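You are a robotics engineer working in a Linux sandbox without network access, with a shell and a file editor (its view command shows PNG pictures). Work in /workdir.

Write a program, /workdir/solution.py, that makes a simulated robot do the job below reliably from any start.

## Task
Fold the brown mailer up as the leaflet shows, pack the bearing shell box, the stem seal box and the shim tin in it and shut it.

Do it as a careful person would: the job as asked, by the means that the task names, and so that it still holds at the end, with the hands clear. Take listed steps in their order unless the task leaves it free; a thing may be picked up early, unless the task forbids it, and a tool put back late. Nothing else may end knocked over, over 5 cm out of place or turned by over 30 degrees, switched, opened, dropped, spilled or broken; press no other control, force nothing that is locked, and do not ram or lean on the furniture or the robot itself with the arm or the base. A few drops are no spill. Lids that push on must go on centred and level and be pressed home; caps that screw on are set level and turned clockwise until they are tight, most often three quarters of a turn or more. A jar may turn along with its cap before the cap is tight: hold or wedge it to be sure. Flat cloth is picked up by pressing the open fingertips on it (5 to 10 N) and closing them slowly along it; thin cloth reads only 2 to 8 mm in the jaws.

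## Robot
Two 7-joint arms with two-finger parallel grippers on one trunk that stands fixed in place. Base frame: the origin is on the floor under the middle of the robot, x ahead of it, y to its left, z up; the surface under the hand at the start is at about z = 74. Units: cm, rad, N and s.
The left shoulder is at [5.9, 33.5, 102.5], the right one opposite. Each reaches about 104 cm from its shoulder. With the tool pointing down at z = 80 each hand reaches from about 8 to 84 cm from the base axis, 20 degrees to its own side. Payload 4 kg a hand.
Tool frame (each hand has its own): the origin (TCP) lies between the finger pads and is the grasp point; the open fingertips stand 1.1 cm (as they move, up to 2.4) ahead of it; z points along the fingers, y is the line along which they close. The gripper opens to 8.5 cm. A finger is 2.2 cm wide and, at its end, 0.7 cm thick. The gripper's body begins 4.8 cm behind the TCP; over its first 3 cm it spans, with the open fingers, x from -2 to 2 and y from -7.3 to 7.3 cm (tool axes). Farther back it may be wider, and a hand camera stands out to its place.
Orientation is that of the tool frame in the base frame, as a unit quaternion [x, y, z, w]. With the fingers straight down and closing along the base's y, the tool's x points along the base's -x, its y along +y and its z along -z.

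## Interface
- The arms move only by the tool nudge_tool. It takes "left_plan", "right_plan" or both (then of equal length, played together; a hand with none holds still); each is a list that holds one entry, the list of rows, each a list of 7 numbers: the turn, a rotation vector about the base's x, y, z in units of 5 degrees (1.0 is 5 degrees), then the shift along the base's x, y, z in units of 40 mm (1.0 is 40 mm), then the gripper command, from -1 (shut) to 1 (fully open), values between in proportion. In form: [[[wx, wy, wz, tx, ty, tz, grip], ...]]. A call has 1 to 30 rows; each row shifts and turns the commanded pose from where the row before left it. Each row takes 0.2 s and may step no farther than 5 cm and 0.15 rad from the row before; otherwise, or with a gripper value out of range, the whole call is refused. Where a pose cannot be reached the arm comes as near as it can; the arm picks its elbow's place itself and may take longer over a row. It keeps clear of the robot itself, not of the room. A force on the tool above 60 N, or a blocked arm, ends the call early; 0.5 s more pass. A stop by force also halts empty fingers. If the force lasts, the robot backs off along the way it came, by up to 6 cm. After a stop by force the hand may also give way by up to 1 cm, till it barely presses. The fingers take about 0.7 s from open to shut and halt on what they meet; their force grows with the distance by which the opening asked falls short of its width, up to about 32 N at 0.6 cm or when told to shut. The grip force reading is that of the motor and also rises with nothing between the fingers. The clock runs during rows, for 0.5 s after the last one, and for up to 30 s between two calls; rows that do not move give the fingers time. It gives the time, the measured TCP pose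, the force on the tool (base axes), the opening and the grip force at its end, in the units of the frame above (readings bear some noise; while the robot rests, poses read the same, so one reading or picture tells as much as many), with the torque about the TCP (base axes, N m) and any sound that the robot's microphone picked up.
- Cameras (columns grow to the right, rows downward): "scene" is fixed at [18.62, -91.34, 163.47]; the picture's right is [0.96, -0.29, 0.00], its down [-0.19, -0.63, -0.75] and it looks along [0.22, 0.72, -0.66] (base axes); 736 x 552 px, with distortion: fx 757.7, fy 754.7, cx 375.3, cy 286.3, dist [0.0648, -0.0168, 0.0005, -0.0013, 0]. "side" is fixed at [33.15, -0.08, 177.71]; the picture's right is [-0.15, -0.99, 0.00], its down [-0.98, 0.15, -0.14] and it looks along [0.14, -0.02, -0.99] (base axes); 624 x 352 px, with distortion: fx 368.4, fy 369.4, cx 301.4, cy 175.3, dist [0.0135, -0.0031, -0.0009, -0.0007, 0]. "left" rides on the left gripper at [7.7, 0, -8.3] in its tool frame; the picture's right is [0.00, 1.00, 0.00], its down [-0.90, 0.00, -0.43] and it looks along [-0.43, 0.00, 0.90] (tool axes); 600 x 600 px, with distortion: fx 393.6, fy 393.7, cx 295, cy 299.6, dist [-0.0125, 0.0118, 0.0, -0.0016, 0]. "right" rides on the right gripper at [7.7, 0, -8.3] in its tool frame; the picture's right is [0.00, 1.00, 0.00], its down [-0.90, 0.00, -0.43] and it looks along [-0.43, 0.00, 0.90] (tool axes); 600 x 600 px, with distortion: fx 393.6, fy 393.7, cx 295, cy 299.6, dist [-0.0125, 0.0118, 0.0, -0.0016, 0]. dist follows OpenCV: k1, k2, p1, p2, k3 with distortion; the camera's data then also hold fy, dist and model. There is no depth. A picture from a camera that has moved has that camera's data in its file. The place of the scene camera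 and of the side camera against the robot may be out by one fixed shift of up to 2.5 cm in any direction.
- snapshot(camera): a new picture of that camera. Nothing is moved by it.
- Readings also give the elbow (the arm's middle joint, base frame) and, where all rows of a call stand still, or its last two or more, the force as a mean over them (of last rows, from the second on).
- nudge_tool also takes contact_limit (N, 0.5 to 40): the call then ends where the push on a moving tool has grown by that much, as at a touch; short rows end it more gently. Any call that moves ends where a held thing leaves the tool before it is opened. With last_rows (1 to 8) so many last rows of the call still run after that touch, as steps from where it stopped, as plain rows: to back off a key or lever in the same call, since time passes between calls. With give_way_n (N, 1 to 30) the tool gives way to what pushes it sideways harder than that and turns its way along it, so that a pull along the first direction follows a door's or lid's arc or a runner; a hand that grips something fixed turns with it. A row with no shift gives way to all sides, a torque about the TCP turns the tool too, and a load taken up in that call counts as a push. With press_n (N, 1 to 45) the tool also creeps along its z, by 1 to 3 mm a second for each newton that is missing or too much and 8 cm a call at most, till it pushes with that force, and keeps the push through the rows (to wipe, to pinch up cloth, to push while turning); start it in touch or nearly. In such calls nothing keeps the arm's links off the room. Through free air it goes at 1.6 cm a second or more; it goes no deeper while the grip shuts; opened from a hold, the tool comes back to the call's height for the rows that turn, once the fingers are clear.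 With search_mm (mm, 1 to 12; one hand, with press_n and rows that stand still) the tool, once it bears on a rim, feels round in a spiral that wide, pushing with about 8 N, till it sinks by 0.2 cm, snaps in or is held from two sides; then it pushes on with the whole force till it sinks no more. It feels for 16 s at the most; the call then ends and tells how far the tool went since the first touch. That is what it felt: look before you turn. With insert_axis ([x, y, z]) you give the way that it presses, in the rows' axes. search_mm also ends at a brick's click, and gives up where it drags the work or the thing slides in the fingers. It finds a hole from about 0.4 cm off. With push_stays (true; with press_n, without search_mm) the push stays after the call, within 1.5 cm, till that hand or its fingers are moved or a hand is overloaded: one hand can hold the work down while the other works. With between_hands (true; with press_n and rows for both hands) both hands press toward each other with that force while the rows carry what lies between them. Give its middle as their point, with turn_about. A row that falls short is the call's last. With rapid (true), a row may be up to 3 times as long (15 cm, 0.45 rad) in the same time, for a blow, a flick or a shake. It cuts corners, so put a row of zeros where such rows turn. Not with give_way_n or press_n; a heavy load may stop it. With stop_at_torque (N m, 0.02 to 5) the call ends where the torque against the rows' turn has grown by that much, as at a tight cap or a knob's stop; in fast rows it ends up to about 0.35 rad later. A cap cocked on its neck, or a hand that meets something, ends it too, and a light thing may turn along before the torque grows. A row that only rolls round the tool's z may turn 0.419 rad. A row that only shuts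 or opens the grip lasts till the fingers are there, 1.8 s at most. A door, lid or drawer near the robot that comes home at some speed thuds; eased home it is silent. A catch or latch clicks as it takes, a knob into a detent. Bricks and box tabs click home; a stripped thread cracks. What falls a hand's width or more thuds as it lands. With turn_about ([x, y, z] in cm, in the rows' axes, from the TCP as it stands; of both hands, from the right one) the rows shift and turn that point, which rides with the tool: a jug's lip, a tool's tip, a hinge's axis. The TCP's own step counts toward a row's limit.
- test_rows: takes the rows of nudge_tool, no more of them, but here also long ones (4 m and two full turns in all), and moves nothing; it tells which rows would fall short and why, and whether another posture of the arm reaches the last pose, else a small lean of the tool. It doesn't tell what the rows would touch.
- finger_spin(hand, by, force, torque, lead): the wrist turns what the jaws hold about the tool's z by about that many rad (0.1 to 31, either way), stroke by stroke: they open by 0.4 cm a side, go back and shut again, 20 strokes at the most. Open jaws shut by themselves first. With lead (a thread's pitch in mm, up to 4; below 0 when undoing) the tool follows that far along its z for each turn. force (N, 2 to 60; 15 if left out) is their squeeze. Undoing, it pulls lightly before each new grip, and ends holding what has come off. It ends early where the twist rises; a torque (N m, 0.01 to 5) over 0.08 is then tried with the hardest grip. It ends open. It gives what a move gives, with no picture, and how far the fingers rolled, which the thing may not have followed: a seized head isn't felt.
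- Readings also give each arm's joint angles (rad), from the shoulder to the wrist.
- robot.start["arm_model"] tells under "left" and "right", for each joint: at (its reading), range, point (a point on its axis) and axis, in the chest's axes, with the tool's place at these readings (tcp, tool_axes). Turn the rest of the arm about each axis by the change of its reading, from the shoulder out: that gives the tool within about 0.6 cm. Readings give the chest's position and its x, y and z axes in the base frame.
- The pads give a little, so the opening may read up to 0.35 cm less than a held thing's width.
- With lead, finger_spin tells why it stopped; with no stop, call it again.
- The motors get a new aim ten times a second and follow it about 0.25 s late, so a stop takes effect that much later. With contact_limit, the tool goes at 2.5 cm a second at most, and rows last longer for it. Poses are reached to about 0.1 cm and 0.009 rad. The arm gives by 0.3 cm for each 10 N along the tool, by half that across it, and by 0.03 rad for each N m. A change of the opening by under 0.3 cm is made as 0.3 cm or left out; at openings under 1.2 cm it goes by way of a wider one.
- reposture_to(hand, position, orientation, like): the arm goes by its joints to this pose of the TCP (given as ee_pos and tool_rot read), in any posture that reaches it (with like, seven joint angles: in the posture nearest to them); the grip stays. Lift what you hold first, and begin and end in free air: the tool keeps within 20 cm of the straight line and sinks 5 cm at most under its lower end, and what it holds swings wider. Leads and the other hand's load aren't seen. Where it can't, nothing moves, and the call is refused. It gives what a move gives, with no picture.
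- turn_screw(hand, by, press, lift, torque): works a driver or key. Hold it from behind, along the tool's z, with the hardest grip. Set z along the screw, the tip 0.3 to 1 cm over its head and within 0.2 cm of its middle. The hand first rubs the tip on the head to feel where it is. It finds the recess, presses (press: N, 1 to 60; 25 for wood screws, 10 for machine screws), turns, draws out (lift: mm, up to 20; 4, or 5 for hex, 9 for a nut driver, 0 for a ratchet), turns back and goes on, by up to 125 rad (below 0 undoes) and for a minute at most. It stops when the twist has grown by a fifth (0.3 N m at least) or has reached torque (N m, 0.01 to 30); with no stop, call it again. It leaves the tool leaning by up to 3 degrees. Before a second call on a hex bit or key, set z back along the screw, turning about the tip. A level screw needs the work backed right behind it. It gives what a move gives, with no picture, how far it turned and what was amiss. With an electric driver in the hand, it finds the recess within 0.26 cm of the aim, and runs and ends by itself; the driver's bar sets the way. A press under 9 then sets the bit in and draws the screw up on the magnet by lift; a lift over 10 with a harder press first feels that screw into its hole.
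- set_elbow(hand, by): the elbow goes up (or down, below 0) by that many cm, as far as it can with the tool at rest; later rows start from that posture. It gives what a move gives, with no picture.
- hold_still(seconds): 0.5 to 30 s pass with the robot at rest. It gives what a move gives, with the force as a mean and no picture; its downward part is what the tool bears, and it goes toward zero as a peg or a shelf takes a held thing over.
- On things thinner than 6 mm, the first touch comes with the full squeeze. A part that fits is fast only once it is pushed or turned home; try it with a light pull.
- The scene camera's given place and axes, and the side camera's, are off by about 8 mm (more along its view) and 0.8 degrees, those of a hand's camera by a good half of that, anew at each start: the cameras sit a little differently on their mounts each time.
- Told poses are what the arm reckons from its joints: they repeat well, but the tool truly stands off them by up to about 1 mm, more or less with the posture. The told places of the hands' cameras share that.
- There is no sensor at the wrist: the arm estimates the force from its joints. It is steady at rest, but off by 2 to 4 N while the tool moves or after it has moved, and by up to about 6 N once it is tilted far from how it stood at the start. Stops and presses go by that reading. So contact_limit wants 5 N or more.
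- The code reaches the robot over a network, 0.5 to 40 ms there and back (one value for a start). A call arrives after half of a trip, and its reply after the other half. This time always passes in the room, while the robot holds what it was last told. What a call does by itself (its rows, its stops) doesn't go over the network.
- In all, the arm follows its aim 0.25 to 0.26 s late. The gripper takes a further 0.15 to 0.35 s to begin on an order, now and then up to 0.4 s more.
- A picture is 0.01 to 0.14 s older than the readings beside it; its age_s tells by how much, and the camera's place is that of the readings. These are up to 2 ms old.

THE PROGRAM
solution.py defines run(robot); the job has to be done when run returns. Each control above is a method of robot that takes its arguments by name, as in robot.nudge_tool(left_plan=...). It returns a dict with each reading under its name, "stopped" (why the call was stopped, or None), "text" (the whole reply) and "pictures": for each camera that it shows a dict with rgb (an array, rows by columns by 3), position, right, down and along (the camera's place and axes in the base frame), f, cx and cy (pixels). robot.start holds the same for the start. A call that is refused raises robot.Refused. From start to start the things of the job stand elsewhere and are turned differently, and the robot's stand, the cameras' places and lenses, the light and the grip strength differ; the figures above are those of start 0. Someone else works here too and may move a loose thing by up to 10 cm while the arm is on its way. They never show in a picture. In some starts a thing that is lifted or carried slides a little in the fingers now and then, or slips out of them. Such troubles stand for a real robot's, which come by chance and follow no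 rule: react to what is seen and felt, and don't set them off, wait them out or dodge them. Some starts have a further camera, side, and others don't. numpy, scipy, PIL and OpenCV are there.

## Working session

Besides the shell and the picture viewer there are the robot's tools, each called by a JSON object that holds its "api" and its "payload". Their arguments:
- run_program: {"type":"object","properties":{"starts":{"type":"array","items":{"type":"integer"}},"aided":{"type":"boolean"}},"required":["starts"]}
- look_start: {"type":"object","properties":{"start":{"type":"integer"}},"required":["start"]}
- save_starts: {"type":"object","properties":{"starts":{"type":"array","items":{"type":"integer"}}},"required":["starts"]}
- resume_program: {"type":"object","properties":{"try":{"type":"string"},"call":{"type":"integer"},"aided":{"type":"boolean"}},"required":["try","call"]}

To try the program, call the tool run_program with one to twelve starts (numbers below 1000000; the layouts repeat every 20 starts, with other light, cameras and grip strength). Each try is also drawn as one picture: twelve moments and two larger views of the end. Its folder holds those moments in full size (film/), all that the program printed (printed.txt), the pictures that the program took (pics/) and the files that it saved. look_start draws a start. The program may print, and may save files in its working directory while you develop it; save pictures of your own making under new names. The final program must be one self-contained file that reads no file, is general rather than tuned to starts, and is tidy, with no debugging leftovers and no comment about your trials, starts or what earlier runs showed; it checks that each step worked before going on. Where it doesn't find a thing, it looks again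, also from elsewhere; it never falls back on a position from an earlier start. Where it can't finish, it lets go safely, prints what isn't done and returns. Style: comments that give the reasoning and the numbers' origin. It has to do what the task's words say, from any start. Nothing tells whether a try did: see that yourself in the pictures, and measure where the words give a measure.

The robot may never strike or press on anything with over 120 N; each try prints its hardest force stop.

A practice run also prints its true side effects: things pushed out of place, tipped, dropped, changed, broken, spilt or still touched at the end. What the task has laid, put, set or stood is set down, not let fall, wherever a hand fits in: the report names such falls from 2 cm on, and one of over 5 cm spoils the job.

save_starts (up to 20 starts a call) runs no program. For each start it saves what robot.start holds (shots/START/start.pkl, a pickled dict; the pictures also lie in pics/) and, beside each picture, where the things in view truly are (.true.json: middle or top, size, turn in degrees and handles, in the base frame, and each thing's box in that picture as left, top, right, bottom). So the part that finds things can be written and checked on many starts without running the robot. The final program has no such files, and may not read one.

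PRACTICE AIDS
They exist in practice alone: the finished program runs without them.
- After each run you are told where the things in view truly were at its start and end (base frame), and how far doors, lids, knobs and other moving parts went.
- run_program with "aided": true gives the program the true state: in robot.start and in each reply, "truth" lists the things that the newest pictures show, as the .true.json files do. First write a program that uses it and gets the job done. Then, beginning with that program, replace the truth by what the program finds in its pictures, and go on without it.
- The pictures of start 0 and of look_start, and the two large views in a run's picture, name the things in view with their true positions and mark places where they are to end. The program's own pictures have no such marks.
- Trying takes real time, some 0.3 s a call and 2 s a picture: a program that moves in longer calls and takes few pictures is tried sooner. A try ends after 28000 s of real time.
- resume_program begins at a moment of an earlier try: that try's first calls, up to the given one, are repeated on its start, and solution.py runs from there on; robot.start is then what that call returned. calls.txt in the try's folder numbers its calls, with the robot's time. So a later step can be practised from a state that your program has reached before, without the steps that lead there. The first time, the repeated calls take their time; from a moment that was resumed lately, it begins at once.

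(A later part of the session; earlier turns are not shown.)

```bash
cd /workdir && cat src/c_job.py
```

```text
# -------------------------------------------------------------------- where the fingers meet the card

def way(angle):
    """The direction in the x-z plane at this angle above +x."""
    return vec(cos(angle), 0, sin(angle))


def distance_to(p, x_range, half_y):
    return np.hypot(max(x_range[0] - p[0], p[0] - x_range[1], 0), max(abs(p[1]) - half_y, 0))


def bearing(hand, point):
    out = from_shoulder(hand, point)
    return np.degrees(np.arctan2(out[1], out[0]))


def front_hold(y, lean, angle):
    """The fingers on both faces of the front wall, which stands at this angle, down to half its height."""
    return pose(-HALF_X, y, 3.5, 90, 0, lean).turned(vec(-HALF_X, 0, CARD / 2), Y, angle - 90)


def tipped(hold, edge, tilt):
    """The left hand's hold when it has tipped the mailer towards itself about the line y = edge."""
    return hold.turned(vec(0, edge, 0), X, -tilt)


def on_back_ear(tilt, angle):
    """The pinch on the left back ear while the blank is tipped about its right edge by tilt and the
    back wall stands at angle. The ear's own crease is bent so that the hand keeps off the table."""
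    along, camera = -vec(sin(25), cos(25), 0), vec(cos(25), -sin(25), 0)
    grasp = Pose((9.8, 11.7, CARD / 2), np.c_[camera, np.cross(along, camera), along])
    flex = np.interp(angle, (0, 50, 90, 120, 155), (0, 15, 0, -10, -36))
    return (grasp.turned(vec(0, 10, CARD / 2), X, flex).turned(vec(HALF_X, 0, CARD / 2), Y, -angle)
            .turned(vec(0, -25, 0), X, tilt))


def on_side_wall(slant, wall, roll, lean=0.0, outer=None, out=4.0):
    """One finger touches the left inner wall, out cm from its crease, when the outer wall stands at wall
    and the two creases of its top add up to roll. The other finger is opened to y = outer. The wrist
    leans outwards by lean, and by slant away from the lid."""
    def across(angle):
        return vec(0, cos(angle), sin(angle))

    axes, normal = attitude(0, -slant, lean), across(wall + roll - 90)
    point = vec(slant / 8 - 1.6, HALF_Y, CARD / 2) + WALL * across(wall) + TOP * across(wall + roll / 2)
    point += out * across(wall + roll)
    finger = touching(point, normal, axes)
    if wall + roll > 180:
        # Past level the card slopes away under the finger, and it is the pad's lower edge that bears.
        finger = Pose(point + normal * CARD / 2 + 1.1 * sin(slant) * Z, axes)
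    gap = 0 if outer is None else outer - finger.tip[1]
    return finger.shifted(gap / 2 * Y).backed(-shortening(gap)).opened(gap)


def on_rolled_wall(z, gap=SHUT, y=10.05):
    """The jaws astride the left double wall, whose middle is at y = 10.05, with their tips at height z."""
    return pose(1.5, y, z, 0, -25, 0, gap)


class Hold:
    """A way to take a thing: the width between the jaws and the hand's pose in the thing's frame."""

    def __init__(self, frame, width, lean, offset):
        self.frame, self.width = frame, width
        # A hand that reaches far out leans so much that its tips' corners need 0.9 cm above the table.
        far = lean < -20
        self.pose = pose(-offset, 0, .9 if far else .35, 0, lean, gap=min(width + 2.4, OPEN))
        self.pose = self.pose.backed(-shortening(width) * far)

    def at(self, frame=None, height=0.0):
        return (frame or self.frame)(self.pose).shifted(height * Z)


# -------------------------------------------------------------------- the job

class Job:
    def __init__(self, robot):
        self.arms = Arms(robot)
        self.sight = Sight(robot, self.arms)
        self.items = self.sight.items
        self.goal = self.station = self.back_hand = self.flat_route = self.route = None      # see plan()
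        self.holder = None       # the hand that has the mailer, and the pose at which it may let go
        self.astray = None       # a thing that may not be where it was last seen
        self.latched = set()     # the sides whose tabs are home

    @property
    def box(self):
        return self.sight.box

    @property
    def angles(self):
        return self.sight.angles

    # ---------------------------------------------------------------- looking and planning

    def rest(self, hand):
        """Beside the mailer and above its open lid, with the whole of it in the camera's view."""
        x, y = self.box.origin[:2] if self.box else (0, 0)
        return pose(max(x - 7, 36), y + 20 * hand, TABLE + 27, 0, 0, 22 * hand)

    def clear(self, *hands):
        self.arms.move({hand: [self.rest(hand)] for hand in hands or NAME})

    def look(self, *hands, **expected):
        """Finds the mailer from the hands' rest places or, failing that, from farther ahead."""
        hands = hands or tuple(NAME)
        self.clear(*hands)
        if not self.sight.follow(hands, expected):
            self.look_ahead(*hands, **expected)

    def look_ahead(self, *hands, **expected):
        self.arms.move({hand: [self.rest(hand).shifted(12 * X)] for hand in hands})
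        seen = self.sight.follow(hands, expected)
        self.clear(*hands)
        if not seen:
            raise Failed('the mailer does not look as it should')

    def lookouts(self):
        """Brings both hands to where they see the near and then the far half of the table."""
        y = self.box.origin[1] if self.box else 0
        for p in (pose(36, 22, TABLE + 28, 0, 5), pose(56, 28, TABLE + 28, 0, -20)):
            self.arms.move({hand: [p.mirrored(hand).shifted(y * Y)] for hand in NAME})
            yield

    def survey(self):
        """Finds the blank, the table's edge and the things. Seeing the blank also with the cameras turned
        by a quarter tells their mounts' errors apart from its own place."""
        arms, sight = self.arms, self.sight
        sight.gathered = []
        for hand in NAME:
            arms.unwind(hand, pose(46, 24 * hand, TABLE + 28))
        for _ in self.lookouts():
            sight.gather()
        sight.find_blank()
        middle = Frame(*self.box.origin[:2], 0)
        arms.move({hand: [middle(pose(0, 17, 22, 90), hand)] for hand in NAME})
        sight.gather()
        self.clear()
        sight.gather()
        if not sight.calibrate() or not all(item.at for item in self.items):
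            raise Failed('not all of them were seen')
        self.plan()

    def find(self, item):
        """Looks for a thing that is not where it was, with both hands and from several places."""
        self.clear()
        found = self.sight.spot(item, *NAME) or any(self.sight.spot(item, *NAME) for _ in self.lookouts())
        self.clear()
        if not found:
            raise Failed('the %s is nowhere to be seen' % item.name)

    def overhang_missing(self):
        """How much nearer the blank must come for a fingertip (2.2 cm) to get under its front wall."""
        return self.box.point((-HALF_X - WALL, 4 * np.sign(self.box.yaw), 0))[0] - (self.sight.edge - 2.2)

    def plan(self):
        """Chooses the hand that raises the back wall and the station, the nearest place at which both hands
        reach all their poses for that; then the goal, square and between the arms, where the rest is done."""
        x, y, yaw = *self.box.origin[:2], self.box.yaw
        dragged = x - max(self.overhang_missing(), 0)
        arc = [on_back_ear(20, 0).backed(9).shifted(8 * Z)] + [on_back_ear(0, a) for a in range(50, 156, 15)]
        hold = front_hold(3, 0, 81)
        options = []
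        for hand in NAME:
            for place in cuboid((dragged, x + 2), (y, np.clip(y, -12, 4), -4), hand * np.arange(-4, 36, 2)):
                station = Frame(*place)
                reach = [stretch(hand, station(p, hand)) for p in arc]
                # The holder needs no margin: it stands still, while the wall's arc draws the mailer along.
                reach += [stretch(-hand, p) + 4 for p in (
                    Frame(dragged, y, yaw)(hold, -hand), station(hold, -hand), station(tipped(hold, 25, 20), -hand))]
                miss = max(32 - min(reach), max(reach) - 70, 0)
                options.append((10 * miss + abs(place - (dragged, y, yaw)).sum(), hand, *place))
        _, self.back_hand, *place = min(options)
        self.station = Frame(*place)
        self.goal = Frame(max(45, self.sight.edge + 9), np.clip(y, -8, 2), 0)
        # The places that the blank sweeps, first lying flat and then with the back wall up. Bending that
        # wall draws the mailer about 2 cm nearer and turns it by up to 9 degrees.
        marks = vec(x, y, yaw), vec(dragged, y, yaw), vec(*place)
        self.flat_route = [Frame(*p) for a, b in zip(marks, marks[1:]) for p in np.linspace(a, b, 6)]
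        self.route = [Frame(*p) for drift in (vec(0, 0, 3 * self.back_hand), vec(-2, 0, -9 * self.back_hand))
                      for p in np.linspace(marks[2] + drift, vec(*self.goal.origin[:2], 0), 6)]
        print('plan', marks, self.goal.origin, self.back_hand, min(options)[0])  #D

    # ---------------------------------------------------------------- the three things

    def hand_for(self, point):
        return LEFT if point[1] > self.box.origin[1] else RIGHT

    def holds(self, item, hand, far=False):
        """The ways in which the hand can take the item, the least turn of the wrist first. Far ones lean
        the hand by 35 degrees, which gains some 15 cm of reach but is no hold for packing."""
        (x, y, _), ahead = item.at.origin, bearing(hand, item.at.origin)
        if far:
            sides = [(t, w) for t, w in ((0, item.size[1]), (90, item.size[0])) if w < OPEN - 1]
            turns = [(0 if item.round else (item.at.yaw + t - ahead + 90) % 180 - 90, w) for t, w in sides]
            # At a pinch the jaws may come somewhat askew, and turn the thing as they shut.
            holds = [Hold(Frame(x, y, ahead + part * t), w, -35, 0)
                     for part in (1, .6) for t, w in sorted(turns, key=lambda t: abs(t[0]))]
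        else:
            turns = (20, 90, 160) if item.round else [(hand * (item.at.yaw - ahead) + 5) % 180 - 5]
            holds = [Hold(Frame(x, y, ahead + hand * t), item.size[1], item.lean, item.offset) for t in turns]
        return [h for h in holds if all(28 < stretch(hand, h.at(height=z)) < 71.5 for z in (0, 6))]

    def within_reach(self, hand, p, limit=70):
        while stretch(hand, p) > limit:
            p = p.shifted(-turn(Z, bearing(hand, p.tip)) @ X)
        return p

    def pick(self, item, far=False):
        """Looks from 17 and from 6 cm above the thing, and takes it once it stays where it was seen."""
        arms, hand = self.arms, self.hand_for(item.at.origin)
        height, self.astray = 17, item
        for _ in range(8):
            holds = self.holds(item, hand, far)
            if not holds:
                break
            hold, before = holds[0], item.at
            arms.go(hand, self.within_reach(hand, hold.at(height=height)))
            if not self.sight.spot(item, hand):
                break
            if height > 6 or np.linalg.norm(item.at.origin - before.origin) > .8:
                height = 6
                continue
            twist = 0 if item.round else (item.at.yaw - before.yaw + 90) % 180 - 90
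            hold.frame = Frame(*item.at.origin[:2], hold.frame.yaw + twist)
            arms.go(hand, hold.at(height=5), hold.at(height=2))
            if not arms.go(hand, hold.at(), step=.5, contact_limit=8) and arms.take(hand, hold.width):
                print('  picked', item.name, arms.gap(hand))  #D
                return hand, hold
            arms.grip(hand, hold.pose.gap)
            arms.go(hand, arms.aim[hand].shifted(5 * Z))
            height = 17
        raise Failed('the %s could not be taken' % item.name)

    def carry(self, hand, *poses):
        self.arms.go(hand, *[p.opened(SHUT) for p in poses], step=2.5)

    def set_down(self, hand, hold, at, room):
        """Lowers the thing till it bears, and opens by room only if that is at the height of its place.
        The force reading wanders while the arm moves, so a touch that comes early is tried once more;
        if it comes again, the thing may lie on one of the others, but no higher."""
        arms = self.arms
        for allowed in (1, 2.2):
            arms.go(hand, hold.at(at, -.1).opened(SHUT), step=.5, contact_limit=8)
            print('  set', arms.aim[hand].tip - hold.at(at).tip, arms.gap(hand))  #D
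            if arms.aim[hand].tip[2] < hold.at(at).tip[2] + allowed:
                return arms.grip(hand, min(hold.width + room, OPEN))
            self.carry(hand, arms.aim[hand].shifted(Z))
        raise Failed('something is in the way')

    def room_at(self, item, point):
        """How far the thing would be, at that point, from being in the way of the blank (its side walls, its
        length with the ears, that with the back wall up) or too near the open lid for the hand's camera."""
        room = min([distance_to(f.local(point), (-6.3, 6.3), 25) for f in self.flat_route + self.route] +
                   [distance_to(f.local(point), (-13.1, 31.4), 15.8) + 1 for f in self.flat_route] +
                   [distance_to(f.local(point), (-7, 8), 15.8) for f in self.route] + [99]) - item.radius
        return min(room - 1, distance_to(self.goal.local(point), (6, 8), 15.3) - 13.5)

    def make_room(self, item):
        """Moves a thing to the nearest good spot if it is in the way of the folding or too far for packing."""
        if self.astray is item:
            self.find(item)
        at = item.at.origin
        hand = self.hand_for(at)
        far = not self.holds(item, hand)
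        if self.sight.inside(at) or not far and (self.latched or self.room_at(item, at) > 0):
            return
        spots = []
        for point in self.sight.bare_spots():
            reach = np.linalg.norm(from_shoulder(hand, point)[:2])
            apart = min(np.linalg.norm(point - other.at.origin) for other in self.items if other is not item)
            if self.hand_for(point) == hand and 38 + 14 * far < reach < 66 and apart > 10:
                spots.append((min(self.room_at(item, point), 1.5) - .02 * np.linalg.norm(point - at), *point[:2]))
        if not spots:
            return
        _, x, y = max(spots)
        print('park', item.name, at, '->', x, y, self.room_at(item, vec(x, y, TABLE)))  #D
        to = Frame(x, y, bearing(hand, vec(x, y, TABLE)) + 20 * hand * (not far))
        hand, hold = self.pick(item, far)
        self.carry(hand, hold.at(height=CARRY), hold.at(to, CARRY))
        self.set_down(hand, hold, to, 2.4)
        self.arms.go(hand, hold.at(to, 3), self.within_reach(hand, hold.at(to, 12)))
        item.at = to
        if not self.sight.spot(item, hand):
            raise Failed('the %s is not where it was put' % item.name)
        self.astray = None
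        self.clear(hand)

    def place(self, x, y, height=0.0):
        """A frame at this point of the mailer's own, and square to it."""
        return Frame(*self.box.point((x, y, 0))[:2], self.box.yaw, TABLE + height)

    def give_way(self, item):
< truncated lines 296-574 >
... def roll_side(self, hand):
        """Rolls a side wall in over its ears and latches it. The inner wall passes between the front and
        the back wall only if the back wall is within 7 degrees of upright and the front wall not past it."""
        arms, holder = self.arms, -hand
        self.take_front(holder, 5, 15, self.goal, 88)
        if not self.latched:
            self.straighten_back_wall(hand)
        D.show('hold', self.box)
        arms.heard = ''
        self.roll_in(hand)
        self.angles.update({side(part, hand): 90 for part in ('outer', 'top', 'inner', 'front ear', 'back ear')})
        self.latch(hand)
        # The holder stays till the other hand is out, which would else drag the mailer along.
        arms.grip(hand, 3)
        arms.go(hand, arms.aim[hand].backed(9), self.rest(hand))
        self.let_go(holder)
        if 'click' not in arms.heard:
            raise Failed('its tabs did not click home')
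        self.latched.add(hand)
        self.angles.update(front=89, back=88)
        self.flat_route = self.route = []
        self.look()

    def straighten_back_wall(self, hand):
        """Folding the ears pulls the back wall open to about 75 degrees; holding it at 93 sets it to 85."""
        arms, box, axes = self.arms, self.box, attitude(0, 15, 50)

        def pushing(angle):
            return box(touching(vec(HALF_X, 7.5, CARD / 2) + 5.3 * way(angle), way(angle - 90), axes), hand)

        away = self.within_reach(hand, pushing(55).backed(22))
        arms.go(hand, away, pushing(55).backed(8), pushing(55))
        arms.go(hand, pushing(70), pushing(80), pushing(93), step=.6)
        arms.wait(7)
        arms.go(hand, pushing(65), pushing(65).backed(8), away, step=2)

    def roll_in(self, hand):
        """The shut fingertips stand the wall up and bend its inner part over. Then the jaws open: the outer
        finger backs the outer wall, and the inner one pushes the inner wall down and draws it close."""
        arms = self.arms

        def pushing(wall, roll, lean=0, *more):
            return self.box(on_side_wall(25 - lean / 2, wall, roll, lean, *more), hand)

        def backing(wall, lean, gap):
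            p = on_rolled_wall(5.7, gap, 11 - gap / 2).backed(-shortening(gap)).turned(vec(0, 11, 5.7), X, -lean)
            return self.box(p.turned(vec(0, HALF_Y, 0), X, wall - 90), hand)

        if self.angles[side('top', hand)] + self.angles[side('inner', hand)] < 80:
            arms.go(hand, pushing(35, 15, 40).backed(8), pushing(35, 15, 40))
            arms.go(hand, pushing(50, 24, 35), pushing(65, 32, 28), pushing(80, 42, 10), pushing(85, 58), step=1)
            arms.go(hand, *[pushing(85, 58, 0, y) for y in np.linspace(9.3, 12.6, 7)])
            arms.go(hand, pushing(86, 76, 0, 12.5), pushing(86, 94, 0, 12.4), pushing(86, 112, 0, 12.1), step=.4)
        else:
            # A wall that was rolled but did not latch may have sunk back to 50 degrees, with its inner part
            # lying on the ears. The open jaws take all of it between them, and the outer finger stands it up.
            # The inner one, raised by the wrist's lean, then comes down on the inner wall from above.
            arms.go(hand, backing(40, 0, OPEN).backed(10))
            arms.go(hand, *[backing(*p, OPEN) for p in np.linspace((40, 0), (90, 22), 6)], step=1, swing=3)
            D.show('up', self.box)
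            arms.go(hand, *[backing(90, 22, gap) for gap in np.linspace(8, 5, 7)], backing(90, 0, 5), swing=3)
            D.show('on', self.box)
        arms.go(hand, *[pushing(87, r, 0, y) for r, y in np.linspace((116, 11.9), (132, 11.1), 6)],
                *[pushing(89, r, 0, y, d) for r, y, d in np.linspace((135, 11.05, 4.2), (158, 10.7, 6), 8)])
        D.show('158', self.box)

    def latch(self, hand):
        """Clamps the double wall, which brings its tabs to their slots, and bears on its top with the palm.
        The tabs drop in only while the jaws give the wall some play; so if there is no click, clamping and
        easing take turns under the load."""
        arms = self.arms

        def clamping(*how):
            return self.box(on_rolled_wall(*how), hand)

        def bear_down(z, gap, newtons):
            while z > -.3 and arms.read(hand, 'ft_force')[2] < newtons:
                z -= .2
                arms.go(hand, clamping(z, gap))
            return z

        arms.go(hand, *[clamping(2, gap, y) for gap, y in np.linspace((2.4, 9.2), (0, 10.05), 5)], *[clamping(2)] * 4)
        D.show('%.2f' % arms.gap(hand), self.box)
        for _ in range(6):
            # The double wall is 0.95 cm thick. The palm meets its top when the tips are 1.2 cm up or lower.
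            arms.grip(hand, 1.4)
            arms.go(hand, clamping(1.2, 1.4), step=.2)
            low = bear_down(1.2, 1.4, 22)
            D.show('palm %.2f %.1f %s' % (arms.gap(hand), low, self.box.local(arms.measured(hand).tip)), self.box)
            if 'click' in arms.heard:
                break
            light = (low + 1.2) / 2
            arms.go(hand, clamping(light, 1.4), *[clamping(light)] * 5)
            bear_down(light, SHUT, 26)
            D.show('shut %.2f %s' % (arms.gap(hand), self.box.local(arms.measured(hand).tip)), self.box)
        arms.grip(hand, 1.4)
        arms.go(hand, clamping(2, 1.4), clamping(2, 2.4))

    def lid_flaps(self, hand):
        self.take_front(-hand, 3, 5, self.goal, 89)
        if self.angles['flap'] < 50:
            self.flap(hand)
        self.wing(hand)
        self.let_go(-hand)
        self.look(flap=65, **{side('wing', hand): 90})

    def flap(self, hand):
        """Pinches the tuck flap from the side and turns it about its crease on top of the upright lid.
        It needs only a start, since the fingers steer it while the lid is shut."""
        arms, box, now = self.arms, self.box, self.angles['flap']
        crease = vec(HALF_X + .2, 0, 19.02)
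        grasp = Pose(crease + (0, 6, 3), attitude(270, 0, 90))

        def folded(angle):
            return box(grasp.turned(crease, Y, -angle), hand)

        start = folded(now).opened(5)
        arms.go(hand, box(pose(0, 26, 26, 180, 0, 45), hand), start.backed(12), start)
        if not arms.take(hand, CARD):
            raise Failed('the fingers missed the tuck flap')
        arms.go(hand, *[folded(a) for a in np.linspace(now, 115, 13)[1:]], swing=5)
        arms.wait(4)
        arms.go(hand, *[folded(a) for a in np.linspace(115, 69, 6)[1:]], swing=5)
        arms.grip(hand, 3)
        arms.go(hand, arms.aim[hand].backed(12).opened(SHUT))
        self.angles['flap'] = 65

    def wing(self, hand):
        """Pushes a wing round to square; then one finger goes behind the lid, which would else give way,
        and the jaws squeeze the wing against it. To pass inside the side wall it must stay at about 90."""
        arms, box, axes = self.arms, self.box, attitude(90, 0, 65)
        deep = 160 if self.angles[side('wing', hand)] < 60 else 165

        def pushing(angle, stop=None):
            along, outward = vec(-sin(angle), cos(angle), 0), vec(cos(angle), sin(angle), 0)
            return box(astride(vec(HALF_X, 9.2, 12.5) + 4 * along, outward, axes, X, stop), hand)

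        arms.go(hand, pushing(-20).backed(10), pushing(-20))
        arms.go(hand, *[pushing(a) for a in (0, 15, 30, 45, 60, 75, 88)], step=1)
        arms.go(hand, *[pushing(88, x) for x in np.linspace(2.5, 7, 6)])
        arms.go(hand, *[pushing(*p) for p in np.linspace((92, 7), (deep, 6.4), 12)], step=.4)
        D.show('deep', box)
        arms.wait(4)
        arms.go(hand, *[pushing(*p) for p in np.linspace((deep, 6.4), (80, 7), 6)],
                pushing(80, 7).backed(10).opened(SHUT))
        self.clear(hand)

    def shut_lid(self):
        """One hand backs the back wall. The other takes the lid's top between its fingers, one on the lid
        and one on the tuck flap, and so steers the flap's edge in behind the front wall as the lid comes
        down. Then the flap's finger opens out of the way and the other presses the lid home."""
        arms, box = self.arms, self.box
        hand = LEFT if box.origin[1] > 0 else RIGHT
        holder = -hand
        hinge = vec(HALF_X, 0, CARD / 2 + WALL)
        first = np.clip(self.angles['lid'] + 10, 10, 55)

        def between(near, far):
            span = far - near
            gap = np.linalg.norm(span)
            p = pose(*(near + far) / 2, 90, -np.degrees(np.arctan2(span[2], span[0])), gap=gap)
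            return box(p.backed(-shortening(gap)), hand)

        def on_flap(lid, flap, down):
            return hinge + 11.95 * way(90 + lid) + down * way(90 + lid + flap) + CARD / 2 * way(lid + flap)

        def on_lid(lid):
            return hinge + np.interp(lid, (10, 55), (10.9, 7.65)) * way(90 + lid) + CARD / 2 * way(lid)

        def catching(p, x=0.0, y=0.0, z=0.0):
            # The catch is laid out for a lid at 10 degrees, and turned with one that is farther down.
            return p.shifted(box.rot @ vec(x, y * hand, z)).turned(box.point(hinge), box.rot @ Y, 10 - first)

        stop = box(touching(vec(HALF_X + .1, 3, 5), X, attitude(0, 12, 63)), holder)
        away = self.within_reach(holder, stop.backed(20).shifted(box.rot @ vec(1, 0, 3)), 72)
        arms.go(holder, away, stop.shifted(box.rot @ X), stop)
        near, far = on_flap(10, 84, 4.2), on_lid(10)
        wide = between(near, far + 2.5 * X)
        arms.go(hand, catching(wide, 2.8, 20, 7), catching(wide, 2.8, 0, 7), catching(wide, 2.8, 0, 3))
        arms.go(hand, catching(wide, 2.5, 0, 1), catching(wide), step=.7)
        arms.go(hand, *[catching(between(near, p)) for p in np.linspace(far + 2.5 * X, far, 6)])
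        D.show('caught', box)
        # The lid's angle, the flap's, and how far from its crease the finger is. The flap's edge passes the
        # front wall's top at a lid of about 60 degrees, and needs over 105 there to be inside it.
        for leg in (((22, 86, 4.2), (35, 88, 4.2)), ((45, 93, 4.2), (51, 104, 4.2)),
                    ((57, 113, 4.2), (64, 110, 3.8)), ((70, 106, 3.1), (75, 102, 2.2))):
            leg = [(max(lid, first), flap, down) for lid, flap, down in leg]
            arms.go(hand, *[between(on_flap(*p), on_lid(p[0])) for p in leg], step=.5)
            D.show('%d g%.2f/%.2f' % (leg[-1][0], arms.gap(hand), arms.aim[hand].gap), box)
            # Jaws that stay wider than asked, even when given time, have the flap jammed on something.
            if arms.gap(hand) > arms.aim[hand].gap + .3:
                arms.wait(1)
            if arms.gap(hand) > arms.aim[hand].gap + .6:
                raise Failed('the tuck flap has jammed')
        arms.go(hand, *[between(on_lid(75) - gap * way(15), on_lid(75)) for gap in np.linspace(4.5, 8, 6)])
        arms.go(hand, *[between(on_lid(lid) - 8 * way(15), on_lid(lid)) for lid in (80, 86, 90, 92)], step=.5)
        arms.wait(6)
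        D.show('held', box)
        arms.move({h: [arms.aim[h].backed(14)] for h in NAME})
        self.look(lid=89, flap=90)

    # ---------------------------------------------------------------- the steps and their checks

    def steps(self):
        """The job in the leaflet's order: each step's name, what does it, and the least angles at which
        the pictures must afterwards show the creases that it works on, for the next step to succeed."""
        yield 'finding the blank and the three things', self.survey, {}
        for item in self.items:
            yield 'getting the %s out of the way' % item.name, partial(self.make_room, item), {}
        yield 'raising the front wall', self.front_wall, {'front': 65}
        yield 'raising the back wall', self.back_wall, {'back': 65}
        yield 'squaring the mailer up', self.square_up, {}
        for hand in NAME:
            yield ('folding in the ' + side('ears', hand), partial(self.ears, hand),
                   {side('front ear', hand): 55, side('back ear', hand): 55})
        for hand in NAME:
            yield 'raising the ' + side('wall', hand), partial(self.raise_side, hand), {side('outer', hand): 25}
        for hand in NAME:
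            yield ('rolling in the ' + side('wall', hand), partial(self.roll_side, hand),
                   {side(part, hand): 80 for part in ('outer', 'top', 'inner')})
        for item in self.items:
            yield 'packing the ' + item.name, partial(self.pack, item), {}
        for hand in NAME:
            yield ('folding the tuck flap and the ' + side('wing', hand), partial(self.lid_flaps, hand),
                   {'flap': 50, side('wing', hand): 85})
        yield 'shutting the lid', self.shut_lid, {'lid': 80}

    def back_off(self):
        """Sets down what is held and lets go, the hand that has the mailer last, and clears the hands."""
        arms = self.arms
        holder, at_ease = self.holder or (RIGHT, None)
        for hand in (-holder, holder):
            arms.aim[hand] = now = arms.measured(hand, arms.aim[hand].gap)
            width = arms.holding.pop(hand, 0)
            if width > CARD:
                arms.go(hand, now.shifted((TABLE + .3 - now.tip[2]) * Z), step=.5, contact_limit=8)
            elif width and hand == holder and at_ease:
                arms.go(hand, at_ease, step=1, swing=3)
            if arms.gap(hand) > CARD / 2:
                arms.grip(hand, min(arms.gap(hand) + (1 if width > CARD else 2.5), OPEN))
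            if np.linalg.norm(arms.aim[hand].tip - self.rest(hand).tip) > 2:
                away = self.within_reach(hand, arms.aim[hand].backed(10))
                up = self.within_reach(hand, away.shifted(max(TABLE + 20 - away.tip[2], 0) * Z))
                arms.go(hand, away, up, self.rest(hand).opened(up.gap), step=2)
        self.holder = None
        self.clear()

    def attempt(self, what, step, least):
        """Does a step, and again from what the pictures show if it broke off or did not hold.
        Tells whether it is done."""
        D.mark(what)
        broke_off = False
        for _ in range(5):
            try:
                if broke_off:
                    self.back_off()
                    if self.goal:
                        self.look(**{crease: self.angles[crease] for crease in least})
                broke_off = False
                step()
                if all(self.angles[crease] > angle for crease, angle in least.items()):
                    return True
                print('While %s: it did not hold.' % what)
            except Failed as why:
                print('While %s: %s.' % (what, why))
                broke_off = True
        return False

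    def do(self):
        steps = list(self.steps())
        while steps and self.attempt(*steps[0]):
            del steps[0]
        if steps:
            print('Not done: %s.' % '; '.join(what for what, _, _ in steps))
            with suppress(Failed):
                self.back_off()
        else:
            print('The mailer is folded, packed and shut.')


def run(robot):
    Job(robot).do()
```

```bash
cd /workdir && sed -n 290,580p src/c_job.py
```

```text
    def place(self, x, y, height=0.0):
        """A frame at this point of the mailer's own, and square to it."""
        return Frame(*self.box.point((x, y, 0))[:2], self.box.yaw, TABLE + height)

    def give_way(self, item):
        """Slides the mailer sideways if a thing has come to lie too near its walls or its lid for the hand."""
        def crowded(shift):
            p = self.box.local(item.at.origin) - shift * Y
            return distance_to(p, (-HALF_X, HALF_X), HALF_Y) < 7 or distance_to(p, (6, 8), 15.3) < 8

        shift = min((s for s in range(-15, 16) if not crowded(s)), key=abs, default=0)
        if shift:
            hand = LEFT if shift > 0 else RIGHT
            self.take_front(hand, 3, 5, self.place(0, shift + hand), 89)
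            self.let_go(hand)
            self.find(item)

    def pack(self, item):
        self.make_room(item)
        if not self.sight.inside(item.at.origin):
            self.give_way(item)
            self.put_in(item)
        if not self.sight.inside(item.at.origin):
            raise Failed('it is not in the mailer')
        x, y, _ = self.box.local(item.at.origin)
        if item.slot[1] and 0 < y / item.slot[1] < .8:
            # It has slipped in short of its place, where it would leave no room for the others.
            self.push_aside(self.hand_for(item.at.origin), item, min(x, item.slot[0]), y - np.sign(y))
        item.lies = self.box.local(item.at.origin)[1]
        print('  in box', item.name, self.box.local(item.at.origin)[:2], item.at.yaw - self.box.yaw)  #D

    def put_in(self, item):
        """Brings the thing to the mailer's side, looks at the mailer and at the grip, and lifts it in."""
        arms, sight = self.arms, self.sight
        hand, hold = self.pick(item)
        taken = sight.in_hand(item, hand)
        x, y, _ = self.box.local(hold.frame.origin)
        path = [hold.at(height=CARRY)]
        if x > 0:
            # From behind, the way leads round the lid's wing: 15.2 cm, and 9.5 for the hand's camera.
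            aside = hand * max(hand * y, 27)
            path += [hold.at(Frame(*self.place(along, aside).origin[:2], hold.frame.yaw), CARRY) for along in (x, -2)]
        beside = hold.at(self.place(-2, 19 * hand), CARRY)
        self.carry(hand, *path, beside)
        self.look(-hand)
        if sight.has_slid(item, hand, taken):
            raise Failed('it has slid in the fingers')

        x, y = item.slot
        if not y:
            # The middle one goes half way between the other two as they really lie.
            y = np.mean([i.lies - np.sign(i.slot[1]) * i.size[1] / 2 for i in self.items if i is not item])
        # The hand is so wide that it fits between the side walls only within 2 cm of the middle.
        y = np.clip(y, -2, 2)
        inside = self.place(x, y, CARD)
        over = hold.at(self.place(min(x, 0), 16 * hand), WALL + 2.6)
        try:
            self.carry(hand, over, hold.at(inside, WALL + 2.3))
            self.set_down(hand, hold, inside, .7)
        except Failed:
            if hand in arms.holding:
                self.carry(hand, arms.aim[hand].shifted((over.tip - arms.aim[hand].tip) * Z), over, beside)
            raise
        if item.slot[1]:
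            self.push_aside(hand, item, x, y + .7 * np.sign(y))
        else:
            self.leave(hand, item, x, y)

    def push_aside(self, hand, item, x, start):
        """Slides the thing from y = start to its slot with the inner finger. The wrist leans towards the
        middle by 20 degrees, which lifts the outer finger over the thing and keeps the hand off the wall."""
        arms, y, out = self.arms, item.slot[1], np.sign(item.slot[1])

        def pushing(to, gap):
            p = pose(x, to - out * item.size[1] / 2, 1, 0, item.lean, 0, gap)
            p = p.turned(p.tip, p.axes[:, 0], -20 * out)
            return self.box(p.shifted(out * gap / 2 * p.axes[:, 1]).backed(-shortening(gap)))

        first = pushing(start, item.size[1] + .7)
        if arms.aim[hand].tip[2] < TABLE + WALL:
            arms.go(hand, first, step=.5, swing=3)
        else:
            arms.go(hand, first.backed(12), first.backed(7))
            if arms.go(hand, first, step=.5, contact_limit=8):
                return self.leave(hand, item, x, start)
        arms.go(hand, pushing(y, 4.5), pushing(y - .4 * out, 4.5), step=.4)
        self.leave(hand, item, x, y)

    def leave(self, hand, item, x, y):
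        """Lifts the hand out of the mailer, and looks whether the thing lies at that point of it."""
        self.arms.go(hand, self.arms.aim[hand].shifted(10 * Z))
        item.at = self.place(x, y, CARD)
        seen = self.sight.spot(item, hand)
        self.look()
        if not seen:
            self.find(item)

    # ---------------------------------------------------------------- holding the mailer

    def take_front(self, hand, y, lean, to, angle=None):
        """Pinches the front wall at y, sets it to angle and slides the mailer to the place asked.
        Returns the hold in the mailer's frame."""
        arms, box = self.arms, self.box
        # The cameras see this wall edge-on, so its angle is kept to the range in which it stands by itself.
        now = np.clip(self.angles['front'], 78, 89)
        angle = angle or now
        hold = front_hold(y, lean, now).opened(4.5)
        over = hold.backed(5)
        arms.go(hand, box(over.shifted(vec(-5, 0, 6)), hand), box(over, hand))
        if arms.go(hand, box(hold, hand), step=.5, contact_limit=10) or not arms.take(hand, CARD):
            raise Failed('the fingers missed the front wall')
        hold = front_hold(y, lean, angle)
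        arms.go(hand, box(hold, hand), swing=3)
        self.holder = hand, arms.aim[hand]
        if np.linalg.norm(to.origin - box.origin) > 1 or abs(to.yaw - box.yaw) > 2:
            lifted = hold.shifted(.4 * Z)
            arms.go(hand, box(lifted, hand), to(lifted, hand), to(hold, hand), step=1, swing=3)
            self.sight.box = box = to
            self.holder = hand, arms.aim[hand]
        self.angles['front'] = angle
        self.look(-hand)
        seen = self.box.local(box.origin)
        if abs(seen[0]) > .8 or abs(seen[1]) > 2 or abs(self.box.yaw - box.yaw) > 3:
            raise Failed('the mailer is not where the fingers should have brought it')
        # The pads fix x and yaw better than a picture does; along the wall only the picture tells.
        self.sight.box = Frame(*box.point((0, -seen[1], 0))[:2], box.yaw)
        return front_hold(y + hand * seen[1], lean, angle)

    def let_go(self, hand):
        self.holder = None
        self.arms.grip(hand, 4)
        over = self.arms.aim[hand].backed(5)
        self.arms.go(hand, over, over.shifted(self.box.rot @ vec(-5, 0, 6)), self.rest(hand))

    def press_floor(self, hand, hold, newtons):
        """Puts the fingertips on the floor's far half and looks whether the blank is still there."""
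        arms, box = self.arms, self.box
        over = self.within_reach(hand, box(hold.backed(12), hand), 72.5)
        arms.go(hand, over, over.backed(-11.6))
        arms.press(hand, newtons)
        self.look(-hand)
        if np.linalg.norm(self.box.origin - box.origin) > 1.5:
            raise Failed('the blank has been moved')

    # ---------------------------------------------------------------- folding

    def front_wall(self):
        """Flat card gives the fingers no hold, so the blank is dragged till its front wall juts over the
        table's edge. One hand then holds the floor down; the other hooks the wall up and pushes it over."""
        arms = self.arms
        hand = LEFT if self.box.origin[1] < 0 else RIGHT
        holder = -hand
        # The end of the wall that is nearer to the table's edge is lifted.
        end = 4 * np.sign(self.box.yaw)
        lean = -20
        axes = attitude(90, lean)
        up, face = -axes[:, 2], vec(cos(lean), 0, -sin(lean))
        hinge = vec(-HALF_X, end * hand, CARD / 2)

        def pushing(angle, inside=0.0):
            # Till the wall is as steep as the finger, its edge rides on the finger's back, 2 cm from the tip.
            along, outward = way(180 - angle), way(270 - angle)
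            if angle < 90 + lean:
                p = Pose(hinge + WALL * along + CARD / 2 * outward - 2 * up + (inside - 1.35) * face, axes)
            else:
                p = touching(hinge + 5.2 * along, outward, axes)
            return self.box(p, hand)

        hold = pose(4, 2 - end * hand, CARD, 90, 10)
        for _ in range(5):
            need = self.overhang_missing()
            if need < .4:
                break
            # The fingertips grip the card little better than the table does: it follows about half way.
            self.press_floor(holder, hold, 12)
            arms.go(holder, arms.aim[holder].shifted(-X * min(2 * need, 8)), step=.7, press_n=12)
            arms.go(holder, arms.aim[holder].backed(8))
            self.look()
        self.press_floor(holder, hold, 24)
        arms.go(hand, pushing(0, -.8).backed(14), pushing(0, -.8).backed(3.5))
        if arms.go(hand, pushing(0, -.8), step=.5, contact_limit=8):
            raise Failed('the fingers did not get past the edge of the front wall')
        arms.go(hand, pushing(0, .3), step=.3)
        angles = 5, 10, 15, 20, 30, 40, 50, 60, *range(70, 146, 15)
        arms.go(hand, *[pushing(a, .3) for a in angles], pushing(148), step=.8)
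        arms.wait(5)
        D.show('held', self.box)
        arms.go(hand, *[pushing(a) for a in (130, 110, 90, 75)], step=1.5)
        arms.move({h: [arms.aim[h].backed(14)] for h in NAME})
        self.clear(holder)
        self.look(front=81)

    def back_wall(self):
        """Tipping the blank by its front wall lifts a back ear far enough for the other hand to pinch it.
        That hand swings the wall, with the lid on it, up and over the floor."""
        arms, hand = self.arms, self.back_hand
        holder = -hand
        hold = self.take_front(holder, 3, 0, self.station)
        box = self.box

        def holding(tilt):
            return box(tipped(hold, 25, tilt), holder)

        def turning(tilt, angle):
            return box(on_back_ear(tilt, angle), hand)

        # The blank is let down as the wall rises: from 50 degrees on, the hand clears the table without it.
        angles = np.linspace(np.clip(self.angles['back'], 0, 65), 50, 11)
        path = np.c_[np.interp(angles, (0, 50), (20, 0)), angles]
        arms.go(holder, *[holding(tilt) for tilt in np.linspace(0, path[0, 0], 5)], step=1, swing=2.5)
        start = turning(*path[0]).opened(5)
        arms.go(hand, start.backed(9).shifted(8 * Z), start.backed(7), start)
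        if not arms.take(hand, CARD):
            raise Failed('the fingers missed the back ear')
        arms.move({hand: [turning(*p) for p in path], holder: [holding(p[0]) for p in path]}, step=1, swing=3)
        # The lid comes down where the holder is.
        self.let_go(holder)
        # Afterwards the wall is led back to where it will stand, so that it neither springs nor drags the mailer.
        back = [turning(0, 120).turned(box.point((HALF_X, 0, CARD / 2)), box.rot @ Y, a) for a in (15, 30, 33)]
        self.holder = hand, back[-1]
        arms.go(hand, *[turning(0, a) for a in (*range(60, 121, 10), 128, 136, 143, 150, 155)], step=1, swing=4)
        arms.wait(5)
        D.show('held', box)
        arms.go(hand, *[turning(0, a) for a in (145, 135, 120)], *back, step=1, swing=4)
        self.holder = None
        arms.grip(hand, 3)
        arms.go(hand, arms.aim[hand].backed(7), arms.aim[hand].backed(10).shifted(8 * Z))
        self.look(front=81, back=86, **{side('back ear', hand): -15})

    def square_up(self):
        hand = LEFT if self.box.origin[1] < 0 else RIGHT
        self.take_front(hand, 4, 8, self.goal)
        self.let_go(hand)
        self.look(front=81)

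    def ears(self, hand):
        """Sweeps the back and then the front ear of one side inwards with the shut fingertips."""
        arms = self.arms
        self.take_front(-hand, 5, 15, self.goal, 86)
        box = self.box

        def pushing(end, angle):
            up, inward = vec(end * cos(85), 0, sin(85)), vec(-end * sin(85), 0, cos(85))
            hinge = vec(end * HALF_X, 10, CARD / 2) + 3.2 * up
            # At the back the hand comes from the side, under the lid's wing.
            part = np.clip(angle / 90, 0, 1)
            axes = attitude(0, -15 * part, 55 - 15 * part) if end > 0 else attitude(0, 0, 15)
            along, outward = cos(angle) * Y + sin(angle) * inward, sin(angle) * Y - cos(angle) * inward
            return box(touching(hinge + 4 * along, outward, axes), hand)

        for end, start in ((1, pushing(1, -40).shifted(box.rot @ (2.5 * X))), (-1, pushing(-1, -25))):
            arms.go(hand, start.backed(8).shifted(6 * Z), start.backed(6), start)
            arms.go(hand, *[pushing(end, a) for a in (*range(-15, 151, 15), 156)], step=1.2)
            arms.wait(4.5)
            D.show('deep', box)
            arms.go(hand, *[pushing(end, a) for a in (135, 120, 100, 80, 65)], pushing(end, 65).backed(9), step=1.5)
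            if end > 0:
                arms.go(hand, box(pose(-2, 24, 14, 0, 0, 25), hand))
        self.clear(hand)
        self.let_go(-hand)
        self.look_ahead(*NAME, front=81, back=78, **{side('front ear', hand): 84, side('back ear', hand): 84})

    def raise_side(self, hand):
        """Tips the mailer to get the fingertips under a side wall and lifts that against the ears, where it
        can't be bent past upright; so it sinks back to about 45 degrees."""
        arms, holder = self.arms, -hand
        hold = self.take_front(holder, 5, 15, self.goal, 89)
        box = self.box

        def holding(tilt):
            return box(tipped(hold, HALF_Y + CARD / 2, tilt), holder)

        arms.go(holder, holding(9.5), holding(19), step=1, swing=2.5)
        path = [box(on_side_wall(5, *p), hand) for p in ((22, 14, 62), (45, 24, 46), (65, 32, 35), (85, 40, 30))]
        under, outward = path[0], box.rot @ Y * hand
        arms.go(hand, under.shifted(12 * outward + 8 * Z), under.shifted(9 * outward), under)
        arms.go(holder, holding(9.5), holding(0), step=1, swing=2.5)
        arms.go(hand, *path[1:], step=1.2)
        arms.wait(2)
        arms.go(hand, path[2], path[1], path[1].backed(8), self.rest(hand), step=2)
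        self.let_go(holder)
        self.look(front=82, **{side('outer', hand): 45, side('top', hand): 7})

    def roll_side(self, hand):
        """Rolls a side wall in over its ears and latches it. The inner wall passes between the front and
        the back wall only if the back wall is within 7 degrees of upright and the front wall not past it."""
        arms, holder = self.arms, -hand
        self.take_front(holder, 5, 15, self.goal, 88)
        if not self.latched:
            self.straighten_back_wall(hand)
```

```bash
cd /workdir && sed -n 55,120p runs/089_start193/log.txt | cut -c1-330; cat dev/drop.py
```

```text
-- packing the shim tin c216 #13
   041_spot_r yellow [ 56.3 -34.4   0. ] err[-0.1  0.   0. ] z-0.0 t0
   042_spot_r yellow [ 56.2 -34.2   0. ] err[-0.2  0.1  0. ] z-0.0 t0
  picked shim tin 5.3
== 044_pack_l c227 t474 [47.6  1.9 -1.4] err[-0.1  0.  -0.3] q0.99 
  alike 0.91
DROP shim tin 11.8
While packing the shim tin: the right hand lost what it held.
== 046_x_l c236 t484 [47.7  2.2 -1.6] err[-0.   0.  -0.3] q1.00 
   048_find_l yellow [ 48.2 -17.9   0. ] err[-0.1  0.   0. ] z-0.0 t180
== 050_take_front_r c247 t498 [47.8  5.2 -2. ] err[-0.   0.1 -0.1] q0.98 
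   051_find_l yellow [ 48.3 -17.8   0. ] err[-0.1  0.1  0. ] z-0.0 t180
   053_spot_r yellow [ 48.2 -17.8   0. ] err[-0.1  0.1  0. ] z-0.0 t180
   054_spot_r yellow [ 48.  -17.8   0. ] err[-0.4  0.1  0. ] z-0.0 t180
  picked shim tin 5.27
== 056_pack_l c264 t519 [47.8  5.2 -1.7] err[-0.   0.1  0.2] q0.99 
  alike 0.96
  set [ 0.   0.  -0.1] 5.27
   058_spot_r yellow [50.7 -0.4  0. ] err[-0.1  0.2  0. ] z0.3 t180
== 059_pack_l c275 t536 [47.8  5.2 -1.8] err[-0.   0.1  0.1] q1.00 
  in box shim tin [ 3.08 -5.51] 1.7654290298538413
-- packing the stem seal box c275 #14
   061_spot_l blue [ 72.5  31.4 -86.2] err[ 0.  -0.  -0.2] z-0.1 t0
   062_spot_l blue [72.4 31.4 94.4] err[-0.1 -0.   0.4] z-0.1 t0
  picked stem seal box 5.0
== 064_pack_r c287 t554 [42.   3.6 34.1] err[-0.   0.1  0.1] q0.96 
  alike 0.76
  set [0.06 0.04 6.88] 5.0
  set [ 0.1  -0.01  6.89] 5.0
While packing the stem seal box: something is in the way.
== 066_x_l c302 t579 [43.4 -7.6 67.9] err[-0.1  0.  -0. ] q0.91 
   068_find_l blue [46.3 24.3 -1.9] err[0.  0.  0.1] z-0.1 t0
   070_spot_l blue [46.3 24.2 -2.5] err[ 0.  -0.1 -0.5] z-0.1 t0
   071_spot_l blue [46.4 24.3 -1.9] err[0.1 0.  0.1] z-0.1 t0
  picked stem seal box 5.0
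  note: left hand out of reach, approached as far as the arm can: row 8 (row 8: joint 4 at its end (1 is at the shoulder); short by 2.4 cm and 0.0 rad)
  note: left hand out of reach, approached as far as the arm can: row 1 (row 1: joint 4 at its end (1 is at the shoulder); short by 2.2 cm and 0.017 rad)
  note: left hand out of reach, approached as far as the arm can: row 1 (row 1: joint 4 at its end (1 is at the shoulder); short by 2.1 cm and 0.0 rad)
  note: left hand out of reach, approached as far as the arm can: row 1 (row 1: joint 4 at its end (1 is at the shoulder); short by 2.1 cm and 0.0 rad)
While packing the stem seal box: a pose was out of reach.
  note: left hand out of reach, approached as far as the arm can: row 5 (row 5: joint 4 at its end (1 is at the shoulder); short by 0.5 cm and 0.0 rad)
  note: left hand out of reach, approached as far as the arm can: row 2 (row 2: joint 4 at its end (1 is at the shoulder); short by 0.6 cm and 0.0 rad)
  note: left hand out of reach, approached as far as the arm can: row 2 (row 2: joint 4 at its end (1 is at the shoulder); short by 0.5 cm and 0.0 rad)
  note: heard: thud, thud
== 073_x_l c327 t606 [43.4 -7.5 67.9] err[-0.1  0.1 -0. ] q0.92 
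   075_find_l blue None 
   077_find_l blue None 
   079_find_l blue None 
While packing the stem seal box: the stem seal box is nowhere to be seen.
== 081_x_l c341 t615 [43.4 -7.5 67.9] err[-0.1  0.1 -0. ] q0.92 
   083_find_l blue None 
   085_find_l blue None 
   087_find_l blue None 
While packing the stem seal box: the stem seal box is nowhere to be seen.
== 089_x_l c355 t624 [43.4 -7.6 67.9] err[-0.1  0.   0. ] q0.91 
   091_find_l blue None 
   093_find_l blue None 
   095_find_l blue None 
While packing the stem seal box: the stem seal box is nowhere to be seen.
Not done: packing the stem seal box; packing the bearing shell box; folding the tuck flap and the left wing; folding the tuck flap and the right wing; shutting the lid.
END t=632 [43.5 -7.6  0.1] 68 t0 B=91 F=89 Lid=2 T=2 lbe=90 li=89 lo=90 lt=91 rt=90 | L [0 2 4] R [ 1 -2  0]
def test(j):
    import random
    rng=random.Random(int(1000*abs(D.start['left_ee_pos'][0]*D.start['right_ee_pos'][1]))+SEED)
    ca=Job.carry; todo=[i.name for i in j.items]
    def carry(s,hand,*poses):
        import sys
        f=sys._getframe(1)
        if f.f_code.co_name=='put_in' and len(poses)==2 and poses[0] is f.f_locals.get('over') and f.f_locals['item'].name in todo:
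            item=f.f_locals['item']; todo.remove(item.name)
            if rng.random()<.75:
                a,b=poses; y=rng.uniform(2,15); k=(16-y)/(16-2*bool(item.slot[1])); ca(s,hand,a,a.shifted((b.tip-a.tip)*k))
                print('DROP',item.name,'%.1f'%y); w=s.arms.holding[hand]; s.arms.grip(hand,min(w+1.5,OPEN)); s.arms.grip(hand,SHUT); s.arms.holding[hand]=w; s.arms.check_holds()
        return ca(s,hand,*poses)
    Job.carry=carry
    j.do(); D.show('END')
```

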